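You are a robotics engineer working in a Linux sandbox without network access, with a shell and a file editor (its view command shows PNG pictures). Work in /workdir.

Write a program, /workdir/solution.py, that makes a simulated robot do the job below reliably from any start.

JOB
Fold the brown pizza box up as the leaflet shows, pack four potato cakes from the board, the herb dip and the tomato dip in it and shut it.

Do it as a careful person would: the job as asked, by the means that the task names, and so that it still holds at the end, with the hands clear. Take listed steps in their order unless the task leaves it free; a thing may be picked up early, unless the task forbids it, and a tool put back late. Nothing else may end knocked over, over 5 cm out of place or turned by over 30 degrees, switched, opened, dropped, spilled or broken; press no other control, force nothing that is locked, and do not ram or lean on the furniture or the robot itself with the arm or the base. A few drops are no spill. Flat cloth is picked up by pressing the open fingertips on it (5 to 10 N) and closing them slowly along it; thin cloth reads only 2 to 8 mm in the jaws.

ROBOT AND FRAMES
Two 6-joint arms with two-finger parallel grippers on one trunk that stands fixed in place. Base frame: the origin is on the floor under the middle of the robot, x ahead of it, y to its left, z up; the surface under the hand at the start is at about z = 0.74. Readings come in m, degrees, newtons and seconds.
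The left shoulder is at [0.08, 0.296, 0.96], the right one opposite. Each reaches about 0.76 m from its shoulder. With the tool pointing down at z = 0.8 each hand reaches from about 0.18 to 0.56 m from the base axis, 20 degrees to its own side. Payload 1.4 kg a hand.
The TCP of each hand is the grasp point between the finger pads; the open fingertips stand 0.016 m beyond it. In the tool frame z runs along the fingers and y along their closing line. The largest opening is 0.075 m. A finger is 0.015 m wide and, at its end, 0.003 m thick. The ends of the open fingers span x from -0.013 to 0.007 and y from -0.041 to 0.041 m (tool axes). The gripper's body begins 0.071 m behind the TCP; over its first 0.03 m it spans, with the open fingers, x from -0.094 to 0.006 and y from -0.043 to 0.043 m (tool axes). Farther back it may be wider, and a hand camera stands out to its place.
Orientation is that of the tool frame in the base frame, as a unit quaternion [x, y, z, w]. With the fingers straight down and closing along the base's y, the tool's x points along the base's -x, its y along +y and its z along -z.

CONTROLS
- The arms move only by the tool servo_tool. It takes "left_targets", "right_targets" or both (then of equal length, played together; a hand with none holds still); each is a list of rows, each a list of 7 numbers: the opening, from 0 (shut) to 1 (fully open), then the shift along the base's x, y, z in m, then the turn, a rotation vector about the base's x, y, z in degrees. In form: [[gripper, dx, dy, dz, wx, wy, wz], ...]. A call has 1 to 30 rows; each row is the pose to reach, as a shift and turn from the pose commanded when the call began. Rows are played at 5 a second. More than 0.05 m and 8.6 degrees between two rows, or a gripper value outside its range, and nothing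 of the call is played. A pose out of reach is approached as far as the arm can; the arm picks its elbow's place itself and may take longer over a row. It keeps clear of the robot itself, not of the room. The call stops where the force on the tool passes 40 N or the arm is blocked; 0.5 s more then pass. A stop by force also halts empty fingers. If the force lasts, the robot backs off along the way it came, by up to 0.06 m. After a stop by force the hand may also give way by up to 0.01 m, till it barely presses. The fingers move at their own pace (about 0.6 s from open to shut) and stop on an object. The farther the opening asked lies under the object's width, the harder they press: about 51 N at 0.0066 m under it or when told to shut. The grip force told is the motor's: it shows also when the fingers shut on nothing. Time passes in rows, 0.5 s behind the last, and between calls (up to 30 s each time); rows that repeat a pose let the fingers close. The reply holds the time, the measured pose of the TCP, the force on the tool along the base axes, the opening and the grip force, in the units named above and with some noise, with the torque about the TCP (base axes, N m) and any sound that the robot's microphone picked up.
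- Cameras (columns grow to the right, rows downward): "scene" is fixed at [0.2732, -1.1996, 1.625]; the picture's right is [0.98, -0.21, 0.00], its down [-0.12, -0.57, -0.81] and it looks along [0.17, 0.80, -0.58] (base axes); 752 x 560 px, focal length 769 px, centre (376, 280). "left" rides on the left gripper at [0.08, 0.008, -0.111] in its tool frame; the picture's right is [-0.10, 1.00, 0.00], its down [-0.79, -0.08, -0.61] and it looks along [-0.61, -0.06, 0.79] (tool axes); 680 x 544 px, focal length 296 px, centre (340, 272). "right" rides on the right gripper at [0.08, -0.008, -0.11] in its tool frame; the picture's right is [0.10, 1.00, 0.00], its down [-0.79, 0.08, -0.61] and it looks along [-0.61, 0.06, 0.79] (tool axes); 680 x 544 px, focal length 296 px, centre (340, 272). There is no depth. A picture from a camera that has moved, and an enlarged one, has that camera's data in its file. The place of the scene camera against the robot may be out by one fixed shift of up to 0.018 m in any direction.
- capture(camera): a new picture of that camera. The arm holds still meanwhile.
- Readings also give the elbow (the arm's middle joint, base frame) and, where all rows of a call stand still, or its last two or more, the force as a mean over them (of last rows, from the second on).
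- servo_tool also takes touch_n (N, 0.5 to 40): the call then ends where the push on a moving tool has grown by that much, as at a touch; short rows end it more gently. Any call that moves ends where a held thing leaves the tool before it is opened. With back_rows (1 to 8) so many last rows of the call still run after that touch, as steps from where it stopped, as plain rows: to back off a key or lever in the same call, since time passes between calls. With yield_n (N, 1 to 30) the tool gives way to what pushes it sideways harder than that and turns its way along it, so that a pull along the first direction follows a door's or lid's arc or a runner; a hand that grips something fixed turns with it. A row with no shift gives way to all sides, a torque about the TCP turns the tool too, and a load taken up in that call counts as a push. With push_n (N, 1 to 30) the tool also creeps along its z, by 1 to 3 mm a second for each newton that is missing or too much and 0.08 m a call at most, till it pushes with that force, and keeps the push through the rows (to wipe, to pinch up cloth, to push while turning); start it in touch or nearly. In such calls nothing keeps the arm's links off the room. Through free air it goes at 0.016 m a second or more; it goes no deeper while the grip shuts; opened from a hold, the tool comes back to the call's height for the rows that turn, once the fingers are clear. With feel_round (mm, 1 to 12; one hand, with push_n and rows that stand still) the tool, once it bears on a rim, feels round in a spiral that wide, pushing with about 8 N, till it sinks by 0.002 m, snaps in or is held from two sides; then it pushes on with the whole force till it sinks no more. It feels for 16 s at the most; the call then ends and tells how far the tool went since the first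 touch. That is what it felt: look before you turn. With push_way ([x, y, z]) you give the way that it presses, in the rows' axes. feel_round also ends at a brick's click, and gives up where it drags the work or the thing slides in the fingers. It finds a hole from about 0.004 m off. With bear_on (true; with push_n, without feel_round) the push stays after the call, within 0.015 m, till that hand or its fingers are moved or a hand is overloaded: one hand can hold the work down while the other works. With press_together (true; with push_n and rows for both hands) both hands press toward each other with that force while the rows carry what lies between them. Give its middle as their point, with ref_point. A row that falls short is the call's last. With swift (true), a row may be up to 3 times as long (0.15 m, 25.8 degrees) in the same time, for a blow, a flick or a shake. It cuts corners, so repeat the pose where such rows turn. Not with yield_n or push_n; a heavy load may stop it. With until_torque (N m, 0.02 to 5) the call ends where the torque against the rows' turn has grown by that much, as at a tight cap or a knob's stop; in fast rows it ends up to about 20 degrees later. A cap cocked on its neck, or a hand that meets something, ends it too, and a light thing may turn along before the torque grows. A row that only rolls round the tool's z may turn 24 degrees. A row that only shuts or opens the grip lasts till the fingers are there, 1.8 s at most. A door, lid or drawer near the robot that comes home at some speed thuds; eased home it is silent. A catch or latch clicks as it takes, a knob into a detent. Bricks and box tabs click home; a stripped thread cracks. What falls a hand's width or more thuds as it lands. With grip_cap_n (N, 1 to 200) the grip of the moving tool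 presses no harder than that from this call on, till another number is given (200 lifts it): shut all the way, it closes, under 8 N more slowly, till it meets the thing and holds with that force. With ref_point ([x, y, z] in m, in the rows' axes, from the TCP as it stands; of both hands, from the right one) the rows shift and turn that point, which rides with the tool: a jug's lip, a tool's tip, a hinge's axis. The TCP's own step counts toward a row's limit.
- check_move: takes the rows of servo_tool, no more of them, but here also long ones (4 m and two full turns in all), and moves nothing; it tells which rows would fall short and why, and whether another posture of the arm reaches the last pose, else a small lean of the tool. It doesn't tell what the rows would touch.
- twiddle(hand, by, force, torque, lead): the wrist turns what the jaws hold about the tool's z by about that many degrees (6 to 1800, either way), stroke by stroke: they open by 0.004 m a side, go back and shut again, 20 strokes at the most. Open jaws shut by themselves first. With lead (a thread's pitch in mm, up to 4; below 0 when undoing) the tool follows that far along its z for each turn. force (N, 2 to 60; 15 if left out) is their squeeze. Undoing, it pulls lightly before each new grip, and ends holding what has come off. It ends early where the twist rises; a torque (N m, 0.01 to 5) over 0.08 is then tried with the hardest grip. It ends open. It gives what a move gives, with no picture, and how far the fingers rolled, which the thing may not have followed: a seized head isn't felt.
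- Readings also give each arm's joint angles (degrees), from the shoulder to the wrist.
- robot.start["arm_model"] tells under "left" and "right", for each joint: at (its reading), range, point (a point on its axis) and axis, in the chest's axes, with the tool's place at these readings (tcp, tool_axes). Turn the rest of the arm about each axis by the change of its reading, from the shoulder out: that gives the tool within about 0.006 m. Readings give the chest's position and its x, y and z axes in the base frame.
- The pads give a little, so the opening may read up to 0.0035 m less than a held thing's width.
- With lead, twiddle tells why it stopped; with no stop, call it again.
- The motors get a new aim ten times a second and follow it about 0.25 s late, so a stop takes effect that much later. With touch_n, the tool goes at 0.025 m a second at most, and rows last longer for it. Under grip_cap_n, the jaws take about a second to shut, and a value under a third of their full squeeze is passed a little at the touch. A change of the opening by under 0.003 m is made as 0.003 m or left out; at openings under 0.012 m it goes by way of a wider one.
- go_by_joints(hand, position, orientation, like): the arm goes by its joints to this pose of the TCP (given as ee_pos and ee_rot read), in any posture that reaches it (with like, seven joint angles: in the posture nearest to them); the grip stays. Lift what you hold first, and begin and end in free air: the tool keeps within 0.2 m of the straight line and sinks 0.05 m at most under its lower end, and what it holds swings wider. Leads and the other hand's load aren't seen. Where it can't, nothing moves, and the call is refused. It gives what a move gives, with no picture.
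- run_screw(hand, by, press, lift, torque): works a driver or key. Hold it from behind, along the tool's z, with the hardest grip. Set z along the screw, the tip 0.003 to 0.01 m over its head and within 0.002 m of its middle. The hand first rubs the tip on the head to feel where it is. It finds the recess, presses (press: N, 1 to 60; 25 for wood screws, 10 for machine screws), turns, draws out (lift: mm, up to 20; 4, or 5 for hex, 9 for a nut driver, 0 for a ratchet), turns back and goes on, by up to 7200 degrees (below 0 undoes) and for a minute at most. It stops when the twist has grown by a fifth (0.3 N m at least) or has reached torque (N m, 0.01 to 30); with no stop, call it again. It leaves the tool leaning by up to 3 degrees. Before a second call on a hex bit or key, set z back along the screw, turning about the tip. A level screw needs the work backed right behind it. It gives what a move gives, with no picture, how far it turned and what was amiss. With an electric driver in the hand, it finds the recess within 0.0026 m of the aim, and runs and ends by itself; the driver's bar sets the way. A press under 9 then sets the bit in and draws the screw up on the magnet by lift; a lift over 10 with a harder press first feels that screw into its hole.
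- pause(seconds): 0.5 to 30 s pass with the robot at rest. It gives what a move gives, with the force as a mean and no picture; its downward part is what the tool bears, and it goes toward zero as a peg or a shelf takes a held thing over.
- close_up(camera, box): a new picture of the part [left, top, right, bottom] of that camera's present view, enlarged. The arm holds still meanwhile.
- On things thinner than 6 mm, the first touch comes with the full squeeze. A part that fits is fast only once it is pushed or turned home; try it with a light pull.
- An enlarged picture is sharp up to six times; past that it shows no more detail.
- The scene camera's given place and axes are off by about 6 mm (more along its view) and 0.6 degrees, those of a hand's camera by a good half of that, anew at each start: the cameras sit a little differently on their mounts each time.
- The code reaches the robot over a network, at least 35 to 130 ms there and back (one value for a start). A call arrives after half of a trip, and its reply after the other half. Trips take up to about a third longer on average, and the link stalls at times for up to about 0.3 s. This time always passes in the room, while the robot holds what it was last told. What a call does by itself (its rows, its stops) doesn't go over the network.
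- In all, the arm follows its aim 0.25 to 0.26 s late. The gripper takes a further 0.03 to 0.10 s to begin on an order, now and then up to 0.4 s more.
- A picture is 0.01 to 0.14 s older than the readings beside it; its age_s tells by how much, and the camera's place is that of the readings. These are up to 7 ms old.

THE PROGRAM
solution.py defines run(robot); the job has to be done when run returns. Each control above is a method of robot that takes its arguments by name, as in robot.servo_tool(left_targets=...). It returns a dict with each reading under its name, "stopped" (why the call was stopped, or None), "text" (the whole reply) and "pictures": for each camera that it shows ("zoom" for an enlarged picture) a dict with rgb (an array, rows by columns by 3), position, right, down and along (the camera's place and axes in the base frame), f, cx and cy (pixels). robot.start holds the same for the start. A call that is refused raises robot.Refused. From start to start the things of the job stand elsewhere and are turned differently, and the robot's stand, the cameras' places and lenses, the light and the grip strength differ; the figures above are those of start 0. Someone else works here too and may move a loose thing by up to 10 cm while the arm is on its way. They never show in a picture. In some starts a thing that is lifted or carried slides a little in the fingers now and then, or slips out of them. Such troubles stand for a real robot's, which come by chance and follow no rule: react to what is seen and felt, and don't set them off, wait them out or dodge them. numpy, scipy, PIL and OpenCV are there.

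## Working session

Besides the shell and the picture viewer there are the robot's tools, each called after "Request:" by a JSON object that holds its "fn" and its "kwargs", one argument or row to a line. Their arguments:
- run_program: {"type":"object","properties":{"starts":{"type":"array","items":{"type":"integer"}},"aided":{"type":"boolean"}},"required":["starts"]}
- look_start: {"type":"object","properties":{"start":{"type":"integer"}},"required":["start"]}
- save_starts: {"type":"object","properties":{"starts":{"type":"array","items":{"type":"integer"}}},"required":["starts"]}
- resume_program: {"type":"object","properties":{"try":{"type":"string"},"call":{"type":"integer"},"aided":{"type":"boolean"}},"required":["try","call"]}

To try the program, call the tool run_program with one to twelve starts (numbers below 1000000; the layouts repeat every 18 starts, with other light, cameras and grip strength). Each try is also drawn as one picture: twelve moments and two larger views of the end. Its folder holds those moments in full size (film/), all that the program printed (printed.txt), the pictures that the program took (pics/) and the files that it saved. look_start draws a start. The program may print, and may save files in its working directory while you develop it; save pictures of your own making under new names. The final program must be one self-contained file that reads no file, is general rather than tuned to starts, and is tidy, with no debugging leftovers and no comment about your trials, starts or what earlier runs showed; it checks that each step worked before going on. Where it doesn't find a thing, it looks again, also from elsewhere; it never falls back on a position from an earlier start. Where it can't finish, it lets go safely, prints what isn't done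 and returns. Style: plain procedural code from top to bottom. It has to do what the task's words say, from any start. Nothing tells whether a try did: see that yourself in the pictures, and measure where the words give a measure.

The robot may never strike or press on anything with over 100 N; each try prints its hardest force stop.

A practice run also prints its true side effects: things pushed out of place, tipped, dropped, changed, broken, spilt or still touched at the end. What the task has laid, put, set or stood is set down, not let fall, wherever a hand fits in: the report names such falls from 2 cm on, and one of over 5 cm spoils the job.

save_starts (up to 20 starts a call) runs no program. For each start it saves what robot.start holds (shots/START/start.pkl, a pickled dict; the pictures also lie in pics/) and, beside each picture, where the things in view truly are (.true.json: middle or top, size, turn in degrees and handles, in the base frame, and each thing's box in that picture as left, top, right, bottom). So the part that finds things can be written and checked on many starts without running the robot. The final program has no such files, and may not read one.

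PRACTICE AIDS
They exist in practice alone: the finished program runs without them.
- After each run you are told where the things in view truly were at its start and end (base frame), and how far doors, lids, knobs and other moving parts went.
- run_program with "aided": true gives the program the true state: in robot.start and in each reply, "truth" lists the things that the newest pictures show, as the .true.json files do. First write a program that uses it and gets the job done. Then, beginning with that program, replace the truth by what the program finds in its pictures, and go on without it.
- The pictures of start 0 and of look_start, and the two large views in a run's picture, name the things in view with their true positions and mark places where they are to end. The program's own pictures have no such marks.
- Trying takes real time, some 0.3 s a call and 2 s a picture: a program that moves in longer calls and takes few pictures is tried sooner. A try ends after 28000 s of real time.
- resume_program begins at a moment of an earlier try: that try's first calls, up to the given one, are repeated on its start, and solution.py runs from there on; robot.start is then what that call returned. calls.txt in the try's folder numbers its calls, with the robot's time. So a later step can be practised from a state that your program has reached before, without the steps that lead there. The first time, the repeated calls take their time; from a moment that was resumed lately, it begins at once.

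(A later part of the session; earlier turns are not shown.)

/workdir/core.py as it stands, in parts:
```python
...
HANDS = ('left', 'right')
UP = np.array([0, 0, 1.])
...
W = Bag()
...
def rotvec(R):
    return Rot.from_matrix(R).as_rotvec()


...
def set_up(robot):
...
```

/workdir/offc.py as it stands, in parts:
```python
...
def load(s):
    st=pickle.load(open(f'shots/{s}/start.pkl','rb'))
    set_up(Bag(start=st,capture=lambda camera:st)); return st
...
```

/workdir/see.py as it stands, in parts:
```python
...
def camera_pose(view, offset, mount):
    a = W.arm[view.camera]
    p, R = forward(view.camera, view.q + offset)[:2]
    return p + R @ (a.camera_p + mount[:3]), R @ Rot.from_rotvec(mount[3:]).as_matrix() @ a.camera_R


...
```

```bash
cd /workdir; cat fold.py front.py lid.py dev.py; for f in e8.py e11.py e18.py e20.py e21.py; do echo "#### $f"; cat $f; done
```

```text
def hand_turn(out, roll, slant, tilt):
    """The hand astride a crease: closing across it, slanted along it, tilted about it with the fingers pointing out."""
    return rot(np.cross(out, UP), tilt) @ tool(-UP, roll * out) @ rot([0, 1, 0], -slant)


def reach_over(h, point, R, opening, ref, height=.085):
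    a = W.arm[h]
    if np.linalg.norm(a.p - point) > .1 or a.R[:, 1] @ R[:, 1] < .8:
        if a.p[2] < point[2] + height:
            move(h, way(np.r_[a.p[:2], point[2] + height]))
        travel(h, point + UP * height, R, opening / .075, ref)


def lift_stroke(h, crease, out, L, angle, tilt, roll, inside=.012, cap=12, press=20):
    rise = L * np.sin(np.radians(angle))

    def pose(tilt, w=None, **k):
        b = np.radians(max(tilt, 0))
        t = b + np.arcsin(min(1, (rise + inside * np.sin(b)) / L))
        w = w or inside * np.cos(b) + L * np.cos(t - b)
        return way(crease + out * (shift - inside) + UP * .003, hand_turn(out, roll, 0, tilt), ref=tip(w / .075, -roll), **k)

    shift = .002 * unit((crease - W.arm[h].points[0]) * [1, 1, 0]) @ out
    opening = min(.075, inside + L * np.cos(np.radians(angle)) + .012)
    start = pose(-2.5, opening)
    reach_over(h, start.at, start.R, opening, start.ref)
    move(h, way(start.at + UP * .01, start.R, opening / .075, ref=start.ref), way(n=2), pose(-2.5, opening, n=2), pose(-2.5, opening, push=-press * UP, n=4),
         pose(-2.5, g=0, push=-press * UP - 3 * out, n=2), way(n=4), grip_cap_n=cap);rp('close', h)
    move(h, *[pose(b, push=-np.interp(b, (24, 42), (press, 13)) * UP - np.interp(b, (24, 42), (3, 1)) * out) for b in np.arange(0, tilt + 1, 3)], way(n=1));rp('rot', h)
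    p, R = true_pose(h)
    shift = (p + R @ tip(width(h) / .075, -roll) - crease) @ out + inside - .002
    end = pose(-2.5, opening)
    move(h, pose(tilt, opening, g=opening / .075, push=-4 * UP, n=4), way(end.at + UP * .012, push=0 * UP, ref=end.ref, n=2), way(end.at + UP * .02, end.R, ref=end.ref))


def straddle(L, inside, angle, steepest):
    """Tilt and opening of a hand whose inner fingertip stands inside the crease while its outer finger holds the flap at this angle."""
    t = np.radians(angle)
    if angle < 90 + steepest:
        b = np.radians(np.interp(angle, (55, 80 + steepest), (3, steepest)))
        return np.degrees(b), min(.075, (inside + L * np.cos(t)) * np.cos(b) + (L * np.sin(t) - .003) * np.sin(b) + .0015 * np.sin(t - b))
    b = np.radians(steepest)
    r = np.interp(angle, (90 + steepest, 170), (inside * np.sin(b) + .003 * np.cos(b), min(L - .009, inside - .01)))
    across, up = inside + r * np.cos(t) + .0015 * np.sin(t), r * np.sin(t) - .0015 * np.cos(t) - .003
    return np.degrees(np.arctan2(up, across)), np.hypot(across, up)


def fold_over(h, crease, out, L, angle, inside, goal, roll, steepest, press=15):
    def pose(tilt, w, lift=0, drawn=0, **k):
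        point = crease + out * (shift - inside - drawn) + UP * (.003 + .003 * np.sin(np.radians(tilt)) + lift)
        return way(point, hand_turn(out, roll, 0, tilt), w / .075, ref=tip(w / .075, -roll), **k)

    shift = .005 * unit((crease - W.arm[h].points[0]) * [1, 1, 0]) @ out
    start = pose(3, .075, .06)
    reach_over(h, start.at, start.R, .075, start.ref, .03)
    move(h, start, way(n=4), grip_cap_n=30)
    for attempt in range(3):
        move(h, pose(3, .075, .008), way(n=2), pose(3, .075, n=2), pose(3, .075, push=-press * UP, n=4), way(n=1))
        p, R = true_pose(h)
        landed = (crease - p - R @ tip(1, -roll)) @ out
        if abs(landed - inside) < .003:
            break
        move(h, pose(3, .075, push=0 * UP, n=3), pose(3, .075, .01))
        shift += landed - inside
    angles = np.arange(goal, angle, -5)[::-1]
    drawn = lambda a: np.interp(a, (90, 150), (0, .006))
    move(h, *[pose(*straddle(L, landed, a, steepest), drawn=drawn(a), push=-press * UP - np.interp(a, (angle, 110, 145, 170), (1.5, 4, 4, 2)) * out) for a in angles], way(n=12));rp('over', h)
    move(h, *[pose(*straddle(L, landed, a, steepest), drawn=drawn(goal), push=-np.interp(a, (90, goal), (8, press)) * UP) for a in np.arange(goal - 10, 85, -10)],
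         pose(5, .075, drawn=drawn(goal), push=-5 * UP, n=2), pose(3, .075, .005, drawn(goal), push=0 * UP, n=2), pose(3, .075, .07, drawn(goal)));rp('free', h)


def fold_ear(h, c, B, side, end, wall, goal, press, slant=0):
    hinge = c + B @ [side * .0965, end * .0985, .036]
    leaning = B[:, 0] * side * .043 * np.cos(np.radians(wall))

    def pose(turn, roll, shift=0, **k):
        Q = rot(UP * side * end, turn)
        return way(hinge + Q @ B @ [0, end * .043, 0] + shift, Q @ tool(-UP, roll * B[:, 0]) @ rot([0, 1, 0], -slant), turn=8, **k)

    roll = max((1, -1), key=lambda r: min(room(h, pose(a, r).at, pose(a, r).R) for a in (0, goal / 2, goal)))
    start = pose(0, roll, leaning)
    reach_over(h, start.at, start.R, .035, start.ref, .05)
    move(h, way(start.at + UP * .04, start.R, .45), start, way(n=2), way(g=.1, n=2), pose(0, roll, g=0, n=3), way(n=2), grip_cap_n=35)
    lever = lambda a: c + B @ [side * .0965, 0, 0] - pose(a, roll).at
    move(h, *[pose(a, roll, push=-press * UP, lever=lever(a)) for a in [*np.linspace(0, goal, 23), *[goal] * 6]]);rp('bent', h)
    move(h, *[pose(a, roll, push=0 * UP) for a in np.linspace(goal, 90, 11)[1:]], way(g=.3, n=3), way(pose(90, roll).at + UP * .05));rp('free', h)


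def carry(h, c, B, grip, across, c2, B2):
    R = easier(h, c + B @ grip, tool(-UP, B @ across))
    reach_over(h, c + B @ grip, R, .05, tip(), .06)
    move(h, way(c + B @ grip + UP * .04, R, .6), way(c + B @ grip), way(n=1), way(g=0, n=6), grip_cap_n=35)
    move(h, way(c + B @ grip + UP * .004), way(c2 + B2 @ grip + UP * .004, B2 @ B.T @ R, step=.015, turn=4), way(c2 + B2 @ grip, n=2))
    move(h, way(g=.5, n=3), way(c2 + B2 @ grip + UP * .05));rp('carry', h)


def P(x,y,yaw): return np.array([x,y,.74]),rot(UP,yaw)


def drag(h, spot, shift):
    R = easier(h, spot, tool(-UP, np.cross(UP, unit(shift))))
    travel(h, spot + UP * .08, R, .6)
    move(h, way(spot + UP * .012), way(n=1), way(spot + UP * .003, n=2), way(push=-9 * UP, n=3))
    move(h, way(spot + UP * .003 + shift, push=-9 * UP + 3.5 * unit(shift), step=.012), way(n=2))
    move(h, way(push=0 * UP, n=3), way(spot + shift + UP * .08));rp('drag', h)


def best_roll(h, crease, out, tilt):
    return max((1, -1), key=lambda r: min(room(h, crease, hand_turn(out, r, 0, t)) for t in (0, tilt)))


def hold_down(h, c, B, spot, press):
    R = easier(h, c + B @ spot, hand_turn(B[:, 1] * (1 if h == 'left' else -1), 1, 0, 22))
    reach_over(h, c + B @ spot, R, .002, tip(), .09)
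    move(h, way(c + B @ spot + UP * .015, R, 0), way(n=1), way(c + B @ spot + UP * .003, n=2), way(push=-press * UP, n=4))


def curl(wall, top, along):
    """Point on the inner wall's outer face (outward, up) and that face's normal, for given crease angles."""
    a = np.radians([wall, wall + top, wall + 2 * top])
    normal = np.array([np.sin(a[2]), -np.cos(a[2])])
    return np.array([np.cos(a), np.sin(a)]) @ [.051, .0069, along] + .0015 * normal, normal


def roll_front(h, c, B, x=0, slant=22, along=.035):
    out, hinge = -B[:, 1], c + B @ [x, -.1015, .0015]
    roll = max((1, -1), key=lambda r: hand_turn(out, r, 0, 0)[:, 0] @ B[:, 0])

    def pose(o, z, tilt, w, push=(0, 0), **k):
        return way(hinge + out * o + UP * z, hand_turn(out, roll, slant, -tilt), w / .075, push[0] * out + push[1] * UP, ref=tip(w / .075, -roll), step=.012, **k)

    def stage(wall, top, tilt, spare=None):
        point, normal = curl(wall, top, along)
        t, a = np.radians([tilt, wall])
        point = point + normal * .003 * np.clip(np.sin(np.radians(tilt + 180 - wall - 2 * top) - np.pi / 2), 0, 1)
        w = 0 if spare is None else (.0015 - point @ [np.sin(a), -np.cos(a)]) / np.sin(a + t) + spare
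        push = -normal * .006 * (.4 * top + 9.5) / along - np.array([np.interp(top, (36, 60, 90), (0, 4, 3)), 0])
        return pose(*point, tilt, w, push * (top < 85))

    def seg(name, *ways, gain=.7, **k):
        move(h, *ways, way(n=1), **k);rp(name, h)
        print('   err', (B.T @ (true_pose(h)[0] - W.arm[h].p) * 1000).round(0))
        trim(h, gain)

    start = pose(.125, .006, 50, 0)
    reach_over(h, start.at, start.R, 0, start.ref, .06)
    move(h, start, way(n=1), pose(.09, .006, 50, 0, (-1, 0)), grip_cap_n=40)
    seg('half', stage(12, 8, 50), stage(30, 12, 50), stage(45, 17, 48))
    seg('up', stage(55, 23, 46), stage(62, 31, 45))
    seg('over', stage(62, 32, 45, .018), stage(67, 42, 44, .004))
    seg('flat', stage(72, 54, 36, 0))
    zoom(hinge+UP*.03,.25)
    seg('down', stage(79, 63, 26, 0))
    seg('in', stage(85, 72, 14, 0))
    seg('near', stage(89, 81, 4, 0))
    seg('shut', stage(90, 90, 0, 0), way(g=0, n=12), gain=0, grip_cap_n=14)


def press_rim(h, c, B, x, forces):
    spot = c + B @ [x, -.0945, .058]
    R = tool(lean(-B[:, 1], 15), B[:, 0])
    R = R if R[:, 0] @ B[:, 1] > 0 else R @ np.diag([-1., -1, 1])
    move(h, way(push=0 * UP, n=3), way(W.arm[h].p + UP * .07))
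    print('room', room(h, spot, R))
    travel(h, spot + B[:, 1] * .05 + UP * .03, R, 0)
    move(h, way(spot + UP * .015), way(n=2));rp('above', h)
    move(h, way(spot, n=2), way(push=-5 * UP, n=2));rp('on', h)
    for f in forces:
        move(h, way(push=-f * UP, n=2), way(n=1));rp(f'p{f}', h)
    move(h, way(push=0 * UP, n=3), way(spot + UP * .02), way(spot + B[:, 1] * .05 + UP * .05));rp('off', h)
def chain(wall, lid, along, depth=0):
    """Point (towards the lid, up) of the lid in the box's frame, for given crease angles."""
    a, t = np.radians([wall, wall + lid])
    return np.array([0, .1015 + .0535 * np.cos(a) + along * np.cos(t) - depth * np.sin(t), .0015 + .0535 * np.sin(a) + along * np.sin(t) + depth * np.cos(t)])


def pull_lid(h, c, B, goal):
    def pose(wall, lid, **k):
        R = rot(B[:, 0], (wall + lid) * .65 - 15) @ R0
        return way(c + B @ (chain(wall, lid, .075, .02) + [.092, 0, 0]), R, **k)

    R0 = tool(-UP, B[:, 0])
    start = pose(0, 0)
    reach_over(h, start.at, start.R, .04, tip(), .08)
    move(h, way(start.at + UP * .04, start.R, .5), start, way(n=1), way(g=0, n=6), grip_cap_n=30);rp('pinch', h)
    move(h, *[pose(a, min(a * .5, 8 + a * .22), push=B @ chain(a, 90, 1) * np.interp(a, (0, 17, 60), (0, 2, 3.5))) for a in np.linspace(0, goal, 10)], way(n=3));rp('pulled', h)
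    move(h, *[pose(a, a * .2, push=0 * UP) for a in np.linspace(goal, goal / 2, 4)], way(g=.5, n=3), way(pose(goal / 2, 0).at + UP * .09));rp('let', h)


def sweep(h, c, B, path, forward=25):
    """Lead the shut fingertips along (y, z, tilt, forward push, down push) in the box's frame."""
    def pose(y, z, tilt, ahead=0, down=0):
        R = rot(B[:, 1], forward * side) @ hand_turn(-B[:, 1], roll, 0, tilt)
        return way(c + B @ [0, y, z], R, 0, -ahead * B[:, 1] - down * UP, step=.012)
    side = np.sign((rot(B[:, 1], 10) @ -UP)[0])
    roll = 1 if hand_turn(-B[:, 1], 1, 0, 0)[0, 0] < 0 else -1
    return [pose(*v) for v in path]
np.set_printoptions(precision=3,suppress=True,linewidth=200)
TR={};HIDE=[]
def trace():
    r=W.reply;note(r)
    extra=[l for l in r['text'].split('\n') if not any(k in l.split(':')[0] for k in('clock','_ee_','_force','mean force','_torque','_width','_joint angles','_elbow','joints allow','chest','stops so far'))]
    if extra: print('EXTRA',[e[:220] for e in extra])
def note(r):
    for t in r.get('truth') or []: TR[t['name'].replace('brown pizza box ','')]=t
def angles():
    note(W.reply);b=TR['brown pizza box']
    return f"@{sq(round(x*1000) for x in b['centre'])} {b['yaw']%360:.0f} t{b['tilt']:.0f} "+' '.join(f"{''.join(w[0] for w in t['name'].split()[3:])}={t['now']:.0f}" for t in sorted(W.reply.get('truth',[]),key=lambda t:t['name']) if abs(t.get('now',0))>1.6 and not any(k in t['name'] for k in HIDE))
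def tbox():
    note(W.reply);b=TR['brown pizza box'];return np.array([*b['centre'][:2],0.74]),rot(UP,b['yaw'])
def sproj(p,P):
    d=np.asarray(P)-p['position'];z=d@p['along']
    return np.stack([p['cx']+p['f']*(d@p['right'])/z,p['cy']+p['f']*(d@p['down'])/z],-1)
def zoom(P,size):
    if not hasattr(W,'scene0'): W.scene0=W.robot.start['pictures']['scene'] if 'scene' in W.robot.start.get('pictures',{}) else W.robot.capture(camera='scene')['pictures']['scene']
    p=W.scene0
    u,v=sproj(p,P);w=size/2*p['f']/((np.asarray(P)-p['position'])@p['along']);hh=w*560/752
    u=np.clip(u,w,752-w);v=np.clip(v,hh,560-hh)
    r=W.robot.close_up(camera='scene',box=[int(u-w),int(v-hh),int(u+w),int(v+hh)])
    note(r);return r
def snap(h): r=W.robot.capture(camera=h);note(r);return r
CAL={3:([-.29,-.27,1.12,-1.48,.53,.62],[-.2,.02,.15,-1.31,-.73,-.38]),0:([-.42,.21,.03,1.19,1.13,1.71],[.84,-.31,.59,-1.23,.13,-3.47])}
def usecal(s):
    for h,o in zip(HANDS,CAL[s]): W.arm[h].offset=np.array(o);W.arm[h].p,W.arm[h].R=forward(h,W.arm[h].q+o)[:2]
def sq(a): return ','.join(map(str,a))
def rp(t,h):
    g=width(h)/.075;p,R=true_pose(h);c,B=tbox();f=lambda v:sq((B.T@(p+R@v-c)*1000).round(0).astype(int))
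    print(f"{W.reply['clock']:.0f} {t} {h[0]}",f(tip(g,-1)),f(tip(g,1)),'z',sq((B.T@R[:,2]*100).round(0).astype(int)),f"w{width(h)*1000:.0f} g{W.reply[h+'_finger_force']:.0f}",'F',sq((B.T@force(h)).round(0).astype(int)),angles())

def begin(robot,s=3):
    resumed=robot.start['clock']>1
    set_up(robot);usecal(s);note(robot.start)
    if resumed:
        for h in HANDS:
            p,R=W.arm[h].sent;p=p+UP*.025
            W.reply=robot.go_by_joints(hand=h,position=list(map(float,p)),orientation=list(map(float,Rot.from_matrix(R).as_quat())),like=list(robot.start[h+'_joint angles']))
            adopt(h,(p,R));print('sync',h,(read_pose(h)[0]-p)*1000,np.degrees(rotvec(read_pose(h)[1]@R.T)),W.reply['text'][:0])
        zoom(np.array([.4,-.2,.74]),.5)
def now(n): return TR.get(n,{}).get('now',0)
def see(name,P):
    for size in(.25,.12):
        r=zoom(P,size)
        if any(t['name'].endswith('box '+name) for t in r['truth']): return
    print('not seen',name,[t['name'][10:] for t in r['truth']])
    r=snap('right');print([t['name'][10:] for t in r['truth']])
#### e8.py
def bring(h,x,y):
    c,B=tbox();d=np.array([x,y,.74])-c
    if np.linalg.norm(d)>.012: drag(h,c+B@[0,.06,0],d)
def side(h,sg,name,y,tilt,steep,at):
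    def geo():
        c,B=tbox();return c+B@[sg*.0965,y,0],sg*B[:,0],.0511,TR[name]['now']
    zoom(geo()[0],.3);roll=best_roll(h,*geo()[:2],tilt)
    for k in range(7):
        if geo()[3]>=40: break
        lift_stroke(h,*geo(),tilt,roll,0)
    else: raise Failed('lift')
    for k in range(5):
        if geo()[3]>80.5: break
        bring(h,*at)
        d=min(.057,.067-.0511*np.cos(np.radians(geo()[3])))
        fold_over(h,*geo(),d,158 if d>.038 else 135,roll,steep)
def run(robot):
    set_up(robot);usecal(3);note(robot.start);h='right'
    bring(h,.39,-.21)
    for k in range(3):
        c,B=tbox();zoom(c+B@[0,-.14,.02],.26)
        a=now('inner wall')+now('wall top')
        if a>20: break
        lift_stroke(h,c+B@[0,-.1594,0],-B[:,1],.0502,a,48,best_roll(h,c+B@[0,-.1594,0],-B[:,1],0),0)
    side(h,1,'right side',.04,42,33,(.385,-.21))
    side(h,-1,'left side',.04,55,38,(.395,-.21))
    for sg,name,at in((1,'right side',P(.385,-.2,172)),(-1,'left side',P(.385,-.25,186))):
        zoom(tbox()[0],.35)
        carry(h,*tbox(),np.array([.098,0,.03]),np.array([1,0,0]),*at)
        for end in(-1,1):
            zoom(tbox()[0],.35)
            fold_ear(h,*tbox(),sg,end,TR[name]['now'],166,3.5)
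    zoom(tbox()[0],.35)
    carry(h,*tbox(),np.array([.098,0,.03]),np.array([1,0,0]),*P(.39,-.18,180))
    zoom(tbox()[0],.35)
    print('MARK',W.reply['clock'])
    hold_down(h,*tbox(),np.array([0,0,0]),15);rp('hold',h)
    roll_front('left',*tbox())
    zoom(tbox()[0],.4)
#### e11.py
def run(robot):
    begin(robot);h='right'
    zoom(tbox()[0],.35)
    hold_down(h,*tbox(),np.array([.035,.025,0]),15);rp('hold',h)
    roll_front('left',*tbox(),x=.05)
    print('MARK',W.reply['clock'])
    zoom(tbox()[0]+tbox()[1]@[0,-.1,.03],.25)
    press_rim(h,*tbox(),-.065,(10,16,22,28,34))
    zoom(tbox()[0]+tbox()[1]@[0,-.1,.03],.25)
    move('left',way(g=1,push=0*UP,n=6));rp('open','left');move('left',way(W.arm['left'].p+UP*.07));rp('open','left')
#### e18.py
def look(h):
    c,B=tbox();move(h,way(W.arm[h].p*[1,1,0]+UP*.86));travel(h,c+B@[0,.2,.11],tool(-UP,np.array([0,1.,0])));zoom(c+B@[0,.2,0],.4)
def shift(h,*to):
    move(h,way(W.arm[h].p*[1,1,0]+UP*.86));travel(h,tbox()[0]+UP*.13,tool(-UP,np.array([0,1.,0])))
    carry(h,*tbox(),np.array([.098,0.04,.03]),np.array([1,0,0]),*P(*to))
def flap(h,name,spot,out,L,tilt,steep,target=90):
    def geo():
        c,B=tbox();roll=best_roll(h,c+B@spot,B@out,tilt)
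        return c+B@spot+(hand_turn(B@out,roll,0,0)[:,0]*.04 if 'flap' in name else 0),B@out,L,now(name)
    look(h);roll=best_roll(h,*geo()[:2],tilt)
    for k in range(9):
        a=geo()[3];print(name,round(a))
        if a>target: break
        if a<55: lift_stroke(h,*geo(),15 if a>35 and 'flap' in name else tilt,roll)
        else:
            d=min(L+.012,.065-L*np.cos(np.radians(a)))
            fold_over(h,*geo(),d,168 if d>L-.003 else 140,roll,steep)
def steps(h,c,B,path,tag,n=1,each=True):
    ws=sweep(h,c,B,path)
    if each:
        for w in ws: move(h,w,way(n=n));rp(tag,h)
    else: move(h,*ws,way(n=n));rp(tag,h)
def run(robot):
    begin(robot);h='right'
    shift(h,.41,-.09,180)
    flap(h,'lid flap',np.array([0,.347,0]),np.array([0,1,0]),.041,48,38,48)
    shift(h,.40,-.085,180);look(h)
    c,B=tbox()
    hold_down('left',c,B,np.array([0,0,0]),10);zoom(c+B@[0,.15,0],.5)
    pull_lid(h,*tbox(),40)
    c,B=tbox()
    w=sweep(h,c,B,[(.42,.16,20),(.42,.05,35),(.38,.02,50),(.32,.025,55)])
    move(h,way(W.arm[h].p*[1,1,0]+UP*.96));travel(h,w[0].at,w[0].R,0);move(h,*w)
    steps(h,c,B,[(.27,.09,55,1),(.17,.09,55,2),(.12,.09,55,3),(.10,.09,55,3),(.2,.1,55,0)],'sw',each=False)
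    move('left',way(push=0*UP,n=3),way(W.arm['left'].p+UP*.09))
    zoom(c+B@[0,.1,.05],.5)
HIDE+=['ear','wall top','inner','front wall','side']
#### e20.py
def steps(h,c,B,path,tag,n=1,each=True):
    ws=sweep(h,c,B,path,25)
    if each:
        for w in ws: move(h,w,way(n=n));rp(tag,h)
    else: move(h,*ws,way(n=n));rp(tag,h)
def run(robot):
    begin(robot);h='right'
    move('left',way(g=.6,n=2));rp('start','left')
    c,B=tbox();roll=best_roll('left',c,B[:,1],30)
    def L(y,z,t,w,f=0,d=0,g=None): return way(c+B@[0,y,z],hand_turn(B[:,1],roll,0,t),w/.075 if g is None else g,f*B[:,1]-d*UP,ref=tip(w/.075,roll),step=.012)
    move('left',L(-.078,.11,0,.04),way(n=2),L(-.078,.03,0,.04),way(n=1),way(g=0,n=5),grip_cap_n=35);rp('pinch','left')
    steps(h,c,B,[(.15,.1,55,1),(.1,.11,55,2),(.068,.105,50,2,1)],'down',each=False)
    move('left',L(-.083,.035,0,.03),L(-.083,.044,30,.035),L(-.083,.047,55,.04),way(n=1));rp('fork','left')
    steps(h,c,B,[(.035,.105,40,1,1),(0,.102,30,0,1)],'down',each=False)
    snap('left')
    for v in ((-.085,.045,42,.035,1),(-.087,.043,30,.035,1),(-.0885,.042,20,.035,1)):
        move('left',L(*v),way(n=1));rp('steep','left')
    snap('left')
    steps(h,c,B,[(-.02,.10,30,0,4),(-.02,.085,30,0,7),(-.02,.075,30,0,10)],'on')
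    snap('left')
    move('left',L(-.103,.075,20,.035,-1,-2),L(-.14,.11,30,.035));rp('out','left')
    steps(h,c,B,[(-.02,.056,25,0,10),(-.02,.056,25,0,0),(-.02,.08,25),(.05,.14,35)],'off')
    W.reply=robot.pause(seconds=20);rp('rest',h);snap('left')
HIDE+=['ear','wall top','inner','front wall','side','wing']
#### e21.py
def run(robot):
    import pickle
    set_up(robot);note(robot.start)
    views=survey();note(W.reply)
    for v in views: del v.free
    pickle.dump((views,TR,robot.start),open('views.pkl','wb'))
```

```bash
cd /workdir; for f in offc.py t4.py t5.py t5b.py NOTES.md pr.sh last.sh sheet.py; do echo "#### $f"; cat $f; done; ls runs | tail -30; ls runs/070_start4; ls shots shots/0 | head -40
```

```text
#### offc.py
import pickle,json,time,numpy as np
from PIL import Image
exec(open('core.py').read());exec(open('see.py').read())
np.set_printoptions(precision=3,suppress=True,linewidth=200)
def load(s):
    st=pickle.load(open(f'shots/{s}/start.pkl','rb'))
    set_up(Bag(start=st,capture=lambda camera:st)); return st
def draw(view,box,edges=None,sc=1):
    im=cv2.resize(view.rgb,None,fx=sc,fy=sc,interpolation=cv2.INTER_CUBIC)
    fr=cv2.resize(view.free,None,fx=sc,fy=sc);im[fr<.5]=im[fr<.5]//2+np.array([0,60,0],np.uint8)
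    for P in panel_corners(box):
        if ((P-view.p)@view.R[:,2]).min()>.02: cv2.polylines(im,[np.round((project(view,(P[::2]+P[1::2])/2)*sc-.5)*16).astype(np.int32)],True,(0,0,255),1,cv2.LINE_AA,4)
    if edges is not None:
        for u in edges.pixel: cv2.circle(im,tuple(np.round((u*sc-.5)*16).astype(int)),20,(255,0,0),-1,cv2.LINE_AA,4)
    return im
def sheet(ims,cols,name='v/s.png'):
    h,w=max(i.shape[0] for i in ims),max(i.shape[1] for i in ims);S=np.zeros((h*-(-len(ims)//cols),w*cols,3),np.uint8)
    for k,i in enumerate(ims): S[k//cols*h:][:i.shape[0],k%cols*w:][:,:i.shape[1]]=i
    Image.fromarray(S).save(name)
#### t4.py
exec(open('offc.py').read())
import glob,sys
def loadviews(d):
    views,TR,st=pickle.load(open(d+'/views.pkl','rb'));set_up(Bag(start=st,capture=lambda camera:st))
    fr={h:take_view(h).free for h in HANDS}
    for v in views: v.free=fr[v.camera]
    for h in HANDS: W.gain[h]=table_colour([v for v in views if v.camera==h])
    for v in views: develop(v)
    b=TR['brown pizza box'];return views,new_box(*b['centre'][:2],b['yaw']%360),TR,st
if __name__=='__main__':
    views,box,TR,st=loadviews(sys.argv[1])
    fs=[camera_from_blank(v,box) for v in views]
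    print([(len(f.hits),len(f.edges.tried)) for f in fs])
    sheet([draw(f.view,box,f.edges,.36) for f in fs],6)
    b=calibrate(views,search(views,new_box(.47,-.2,180),.2,np.arange(-75,76,5)));print((b.c-box.c)*1000,b.yaw-box.yaw)
#### t5.py
src=open('t4.py').read().split("if __name__")[0];exec(src)
np.set_printoptions(precision=2)
base=open('see.py').read()
def grav(h,q):
    p,R,ax,pt=forward(h,q)
    M=[(1,1.47,(pt[1]+pt[2])/2),(2,.98,(pt[2]+pt[3])/2),(3,.47,(pt[3]+pt[4])/2),(4,.4,pt[5]),(5,.7,p+R@[-.04,0,-.09])]
    return np.array([sum(ax[j]@np.cross(c-pt[j],[0,0,-9.81*m]) for k,m,c in M if k>=j) for j in range(6)])
VAR={'tint':[],
 'warm':[("warmth[:, 6:-10] - warmth[:, 10:-6]","(lambda w: w[:, 6:-10] - w[:, 10:-6])(sample(view.warmth*(3*view.light+20)/450,line))")],
 'near':[("side = np.sign(((project(view, P + 1e-4 * face) - middle) * normal).sum(1)) * HALF","side=np.sign(((view.p-P)*face).sum(1))*HALF")]}
VAR['warm+near']=VAR['warm']+VAR['near']
for name in sys.argv[1:]:
  s=base
  for a,b in VAR[name]: assert a in s;s=s.replace(a,b)
  exec(s);out=[]
  for d in ['runs/070_start4']+sorted(glob.glob('runs/071*')):
    views,box,TR,st=loadviews(d);rms=[];L=[]
    for v in views:
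        f=camera_from_blank(v,box)
        if len(f.hits)<80: continue
        R,t=(k[f.edges.panel] for k in panel_frames(box));e=((project(f.view,(R@f.edges.at[...,None])[...,0]+t)-f.edges.pixel)*f.edges.normal).sum(1)
        rms.append((np.median(abs(e)),np.median(e)));L.append(dict(v=Bag(camera=v.camera,q=v.q),G=grav(v.camera,v.q),s=v.slip,p=f.view.p,R=f.view.R,A=np.linalg.inv(np.linalg.cholesky(f.covariance[:6,:6]/4+np.diag([.0005]*3+[.002]*3)**2))))
    print(name,d[-7:],len(L),'edge',np.mean(rms,0),end=' ')
    for C in(0,1):
      def res(x):
        o=[]
        for l in L:
            y=x[12*HANDS.index(l['v'].camera):][:12]
            p,R=camera_pose(l['v'],y[:6]+C*(np.array([.08]*3+[.45]*3)*l['G']-.08*l['s']),y[6:]*([.001]*3+[.01745]*3))
            Q=rot(UP,x[26]);c=box.c+np.r_[x[24:26],0]/1000
            o.append(l['A']@np.r_[Q.T@(p-c)+box.c-l['p'],rotvec(Q.T@R@l['R'].T)])
        return np.r_[np.ravel(o),x/np.r_[np.tile([1.3]*6+[3.5]*3+[.35]*3,2),50,50,10]]
      r=least_squares(res,np.zeros(27),loss='soft_l1',f_scale=2);print('| cost',round(r.cost),'box',r.x[24:],end=' ')
    print()
#### t5b.py
exec(open('t5.py').read().split("VAR={")[0])
import os
if not os.path.exists('L.pkl'):
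  A=[]
  for d in ['runs/070_start4']+sorted(glob.glob('runs/071*')):
    views,box,TR,st=loadviews(d);L=[]
    for v in views:
        f=camera_from_blank(v,box)
        if len(f.hits)>=80: L.append(dict(v=Bag(camera=v.camera,q=v.q),G=grav(v.camera,v.q),s=v.slip,p=f.view.p,R=f.view.R,A=np.linalg.inv(np.linalg.cholesky(f.covariance[:6,:6]/4+np.diag([.0005]*3+[.002]*3)**2))))
    A.append((d,L,box,st))
  pickle.dump(A,open('L.pkl','wb'))
for d,L,box,st in pickle.load(open('L.pkl','rb')):
  set_up(Bag(start=st));print(d,st['chest position'],st['chest axes'][0],[ (read_joints(h)-np.array(st[h+'_joint angles'])[USED]).round(1).max() for h in HANDS])
  for h in HANDS:
    for name,sd in(('xy',[20,20,.01,.001,.001]),('xyz',[20,20,20,.001,.001]),('tilt',[20,20,.01,2,2]),('all',[20,20,20,2,2])):
      def res(x,raw=0):
        o=[]
        for l in L:
            if l['v'].camera!=h: continue
            p,R=camera_pose(l['v'],x[:6]+(np.array([.08]*3+[.45]*3)*l['G']-.08*l['s']),x[6:12]*([.001]*3+[.01745]*3))
            Q=Rot.from_rotvec(np.radians([*x[15:17],0])).as_matrix();b=W.arm[h].points[0]*[1,1,0]+UP*.74;p=b+Q@(p-b)+x[12:15]/1000
            o.append(l['A']@np.r_[p-l['p'],rotvec(Q@R@l['R'].T)])
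        return np.linalg.norm(o,axis=1) if raw else np.r_[np.ravel(o),x/np.r_[[1.3]*6+[3.5]*3+[.35]*3,sd]]
      r=least_squares(res,np.zeros(17),loss='soft_l1',f_scale=2)
      if name in('xy','all'): print('  ',h[0],name,round(r.cost),r.x[:6].round(1),r.x[6:9].round(1),r.x[12:].round(1),res(r.x,1).round() if name=='all' else '')
#### NOTES.md
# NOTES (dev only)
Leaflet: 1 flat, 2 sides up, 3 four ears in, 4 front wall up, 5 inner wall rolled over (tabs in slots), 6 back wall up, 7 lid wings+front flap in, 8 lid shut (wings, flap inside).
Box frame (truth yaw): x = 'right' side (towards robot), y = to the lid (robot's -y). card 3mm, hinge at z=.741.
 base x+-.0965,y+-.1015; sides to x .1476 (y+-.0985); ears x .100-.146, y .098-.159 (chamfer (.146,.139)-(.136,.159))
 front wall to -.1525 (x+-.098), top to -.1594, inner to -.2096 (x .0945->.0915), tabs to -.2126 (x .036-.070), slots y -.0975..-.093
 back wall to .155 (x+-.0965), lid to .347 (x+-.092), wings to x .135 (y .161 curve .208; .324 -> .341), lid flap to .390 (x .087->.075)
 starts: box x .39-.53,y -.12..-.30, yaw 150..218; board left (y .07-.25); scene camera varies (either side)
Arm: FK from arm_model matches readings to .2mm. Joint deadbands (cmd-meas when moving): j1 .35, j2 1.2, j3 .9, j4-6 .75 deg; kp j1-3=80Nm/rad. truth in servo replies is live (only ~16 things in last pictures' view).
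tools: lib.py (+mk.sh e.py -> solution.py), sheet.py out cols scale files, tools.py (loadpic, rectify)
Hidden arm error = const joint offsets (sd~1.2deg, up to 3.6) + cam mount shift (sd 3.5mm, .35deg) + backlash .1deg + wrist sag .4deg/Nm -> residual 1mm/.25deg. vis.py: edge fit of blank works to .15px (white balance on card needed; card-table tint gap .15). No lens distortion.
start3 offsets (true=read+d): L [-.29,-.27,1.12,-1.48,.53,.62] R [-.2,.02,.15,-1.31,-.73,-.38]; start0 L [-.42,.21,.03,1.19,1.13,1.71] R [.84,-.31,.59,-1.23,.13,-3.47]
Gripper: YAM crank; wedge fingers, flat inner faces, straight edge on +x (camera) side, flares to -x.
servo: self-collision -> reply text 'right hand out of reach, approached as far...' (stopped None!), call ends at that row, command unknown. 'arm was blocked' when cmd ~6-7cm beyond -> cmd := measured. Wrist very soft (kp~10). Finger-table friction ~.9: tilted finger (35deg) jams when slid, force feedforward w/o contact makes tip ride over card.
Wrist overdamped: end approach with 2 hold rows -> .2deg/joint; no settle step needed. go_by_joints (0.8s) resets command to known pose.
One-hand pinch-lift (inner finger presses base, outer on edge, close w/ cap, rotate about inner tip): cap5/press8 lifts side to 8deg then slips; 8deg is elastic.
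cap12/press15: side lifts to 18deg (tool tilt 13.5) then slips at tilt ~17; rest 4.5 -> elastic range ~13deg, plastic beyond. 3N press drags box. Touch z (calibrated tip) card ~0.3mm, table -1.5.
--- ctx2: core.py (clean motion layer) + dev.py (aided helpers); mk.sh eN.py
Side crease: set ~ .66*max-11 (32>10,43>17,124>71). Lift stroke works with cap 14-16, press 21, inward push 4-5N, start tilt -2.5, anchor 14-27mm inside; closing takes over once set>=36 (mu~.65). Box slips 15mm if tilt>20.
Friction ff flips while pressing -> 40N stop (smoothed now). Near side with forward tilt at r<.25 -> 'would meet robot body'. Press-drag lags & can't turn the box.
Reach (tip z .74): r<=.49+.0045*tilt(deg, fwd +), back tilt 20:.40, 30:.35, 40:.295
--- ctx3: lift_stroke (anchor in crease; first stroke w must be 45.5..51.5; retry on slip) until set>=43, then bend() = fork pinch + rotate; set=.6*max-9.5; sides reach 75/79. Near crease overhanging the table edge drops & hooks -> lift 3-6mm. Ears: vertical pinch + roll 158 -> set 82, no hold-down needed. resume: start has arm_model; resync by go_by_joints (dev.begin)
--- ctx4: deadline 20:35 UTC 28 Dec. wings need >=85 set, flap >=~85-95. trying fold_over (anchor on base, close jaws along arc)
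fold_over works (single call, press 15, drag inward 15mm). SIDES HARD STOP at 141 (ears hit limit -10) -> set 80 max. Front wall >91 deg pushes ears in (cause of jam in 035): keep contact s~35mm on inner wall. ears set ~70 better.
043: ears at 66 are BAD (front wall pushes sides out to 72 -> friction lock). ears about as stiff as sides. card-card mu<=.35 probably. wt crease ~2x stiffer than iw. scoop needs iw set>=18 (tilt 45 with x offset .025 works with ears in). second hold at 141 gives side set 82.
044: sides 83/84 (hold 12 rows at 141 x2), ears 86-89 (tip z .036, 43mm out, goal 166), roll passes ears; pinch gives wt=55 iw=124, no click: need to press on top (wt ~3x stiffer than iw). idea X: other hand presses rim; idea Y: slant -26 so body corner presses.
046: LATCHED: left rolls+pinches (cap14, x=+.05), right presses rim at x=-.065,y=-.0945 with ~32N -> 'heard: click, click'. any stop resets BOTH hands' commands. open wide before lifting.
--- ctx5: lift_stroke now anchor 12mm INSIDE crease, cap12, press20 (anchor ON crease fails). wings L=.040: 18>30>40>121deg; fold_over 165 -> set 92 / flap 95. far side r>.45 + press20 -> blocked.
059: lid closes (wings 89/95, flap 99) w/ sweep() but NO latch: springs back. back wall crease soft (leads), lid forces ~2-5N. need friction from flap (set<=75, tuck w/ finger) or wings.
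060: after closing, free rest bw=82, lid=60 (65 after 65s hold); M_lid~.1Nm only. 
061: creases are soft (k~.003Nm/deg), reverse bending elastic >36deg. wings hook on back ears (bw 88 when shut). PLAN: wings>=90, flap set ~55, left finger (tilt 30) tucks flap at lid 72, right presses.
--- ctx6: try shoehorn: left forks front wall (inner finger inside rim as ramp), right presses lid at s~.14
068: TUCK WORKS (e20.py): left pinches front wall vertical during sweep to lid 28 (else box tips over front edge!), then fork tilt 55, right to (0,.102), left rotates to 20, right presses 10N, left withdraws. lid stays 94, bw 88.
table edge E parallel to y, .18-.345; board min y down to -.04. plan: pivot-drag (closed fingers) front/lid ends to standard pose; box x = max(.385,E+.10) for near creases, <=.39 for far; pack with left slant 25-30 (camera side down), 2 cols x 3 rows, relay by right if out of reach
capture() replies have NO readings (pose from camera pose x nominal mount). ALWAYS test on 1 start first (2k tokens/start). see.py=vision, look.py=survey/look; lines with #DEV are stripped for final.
#### pr.sh
#!/bin/bash
# pr.sh [from] [to]
grep -v '^ *File\|^    [a-z~^]' $(./last.sh)/printed.txt | cut -c1-170 | sed -n "${1:-1},${2:-200}p"
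#### last.sh
#!/bin/bash
# prints newest run dir
ls -d runs/* | sort | tail -${1:-1}
#### sheet.py
import sys,glob
from PIL import Image,ImageDraw
# usage: sheet.py out cols scale files...
out,cols,sc=sys.argv[1],int(sys.argv[2]),float(sys.argv[3]);fs=sys.argv[4:]
ims=[Image.open(f).convert('RGB') for f in fs]
w=int(max(i.width for i in ims)*sc);h=int(max(i.height for i in ims)*sc)
W=Image.new('RGB',(w*cols,h*((len(ims)+cols-1)//cols)))
for k,(i,f) in enumerate(zip(ims,fs)):
    i=i.resize((int(i.width*sc),int(i.height*sc)),Image.LANCZOS);ImageDraw.Draw(i).text((3,3),f.split('/')[-1][:-4],fill=(255,255,0))
    W.paste(i,((k%cols)*w,(k//cols)*h))
W.save(out)
049_start3
050_start3
051_start3
052_start3
053_start3
054_start3
055_start3
056_start3
057_start3
058_start3
059_start3
060_start3
061_start3
062_start3
063_start3
064_start3
065_start3
066_start3
067_start3
068_start3
069_start1
069_start11
069_start14
069_start16
069_start4
069_start5
070_start4
071_start1
071_start16
071_start5
calls.txt
film
film.png
pics
printed.txt
solution.py
views.pkl
shots:
0
1
10
11
12
13
14
15
16
17
2
3
4
5
6
7
8
9

shots/0:
pics
start.pkl
```

```bash
cd /workdir; cat > t9.py <<'E'
exec(open('t5.py').read().split("VAR={")[0])
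A=pickle.load(open('L.pkl','rb'))
def run(C,sl,sd):
  errs=[];xs=[];cost=0
  for d,L,box,st in A:
    set_up(Bag(start=st))
    for h in HANDS:
      Lh=[l for l in L if l['v'].camera==h]
      def one(l,x):
            p,R=camera_pose(l['v'],x[:6]+(np.array(C)*l['G']-sl*l['s']),x[6:12]*([.001]*3+[.01745]*3))
            Q=Rot.from_rotvec(np.radians([*x[15:17],0])).as_matrix();b=W.arm[h].points[0]*[1,1,0]+UP*.74;p=b+Q@(p-b)+x[12:15]/1000
            return np.r_[p-l['p'],rotvec(Q@R@l['R'].T)]
      def res(x): return np.r_[np.ravel([l['A']@one(l,x) for l in Lh]),x/np.r_[[1.3]*6+[3.5]*3+[.35]*3,sd]]
      r=least_squares(res,np.zeros(17),loss='soft_l1',f_scale=2);cost+=r.cost;xs.append(r.x)
      J=r.jac;f=r.fun
      for k,l in enumerate(Lh):
        m=np.ones(len(f),bool);m[6*k:6*k+6]=0
        x=r.x-np.linalg.lstsq(J[m],(f/np.sqrt(1+(f/2)**2))[m],rcond=None)[0]*0 if 0 else least_squares(lambda x:res(x)[m],r.x,loss='soft_l1',f_scale=2,max_nfev=4).x
        e=one(l,x);errs.append(e[:3]+np.cross(e[3:],l['R'][:,2]*.15))
  errs=np.array(errs)*1000;xs=np.array(xs)
  print(C,sl,'cost',round(cost),'loo med',np.median(abs(errs),0),'p90',np.percentile(abs(errs),90,axis=0),'\n   mean',xs.mean(0).round(1),'\n   sd',xs.std(0).round(1),flush=True)
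for C,sl in (([0]*6,0),([.08]*3+[.45]*3,.08),([0]*3+[.45]*3,.08),([.16]*3+[.45]*3,.08)): run(C,sl,[20,20,20,2,2])
E
time python t9.py
```

```text
[0, 0, 0, 0, 0, 0] 0 cost 678 loo med [1.5  1.72 0.8 ] p90 [3.67 4.28 2.9 ] 
   mean [-0.1  0.3  0.5 -1.5  0.2 -0.2  1.8  0.6 -0.9  0.  -0.1  0.  -1.8  2.4  1.7  0.4 -0.5] 
   sd [0.5 0.4 0.6 1.7 1.2 1.8 1.6 3.1 2.3 0.2 0.2 0.1 9.4 4.1 1.8 0.1 0.2]
[0.08, 0.08, 0.08, 0.45, 0.45, 0.45] 0.08 cost 539 loo med [0.91 1.48 1.09] p90 [2.86 3.86 3.11] 
   mean [-0.  -0.4 -0.2 -0.9  0.3 -0.1  1.8  0.5 -0.4  0.  -0.1  0.  -0.7  0.9 -1.1  0.1 -0.7] 
   sd [0.5 0.5 0.5 1.8 1.  1.8 1.6 3.1 2.4 0.2 0.2 0.1 9.1 3.8 2.  0.2 0.3]
[0, 0, 0, 0.45, 0.45, 0.45] 0.08 cost 511 loo med [1.04 1.18 0.87] p90 [3.18 3.38 2.87] 
   mean [-0.   0.9  0.1 -1.4  0.3 -0.1  1.9  0.4  0.3  0.  -0.1  0.  -1.6  1.8  2.7  0.2 -0.8] 
   sd [0.5 0.3 0.6 1.8 1.1 1.8 1.6 3.  2.4 0.2 0.2 0.1 9.3 3.9 1.9 0.2 0.3]
[0.16, 0.16, 0.16, 0.45, 0.45, 0.45] 0.08 cost 647 loo med [0.97 1.79 1.17] p90 [3.36 4.53 3.83] 
   mean [-0.  -1.6 -0.6 -0.4  0.3 -0.1  1.7  0.6 -1.   0.  -0.1  0.   0.1  0.1 -4.8  0.  -0.7] 
   sd [0.5 0.7 0.5 1.8 1.  1.7 1.6 3.2 2.3 0.2 0.2 0.1 8.9 3.9 2.4 0.2 0.3]
real	0m39.162s
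user	0m39.284s
sys	0m0.068s
```

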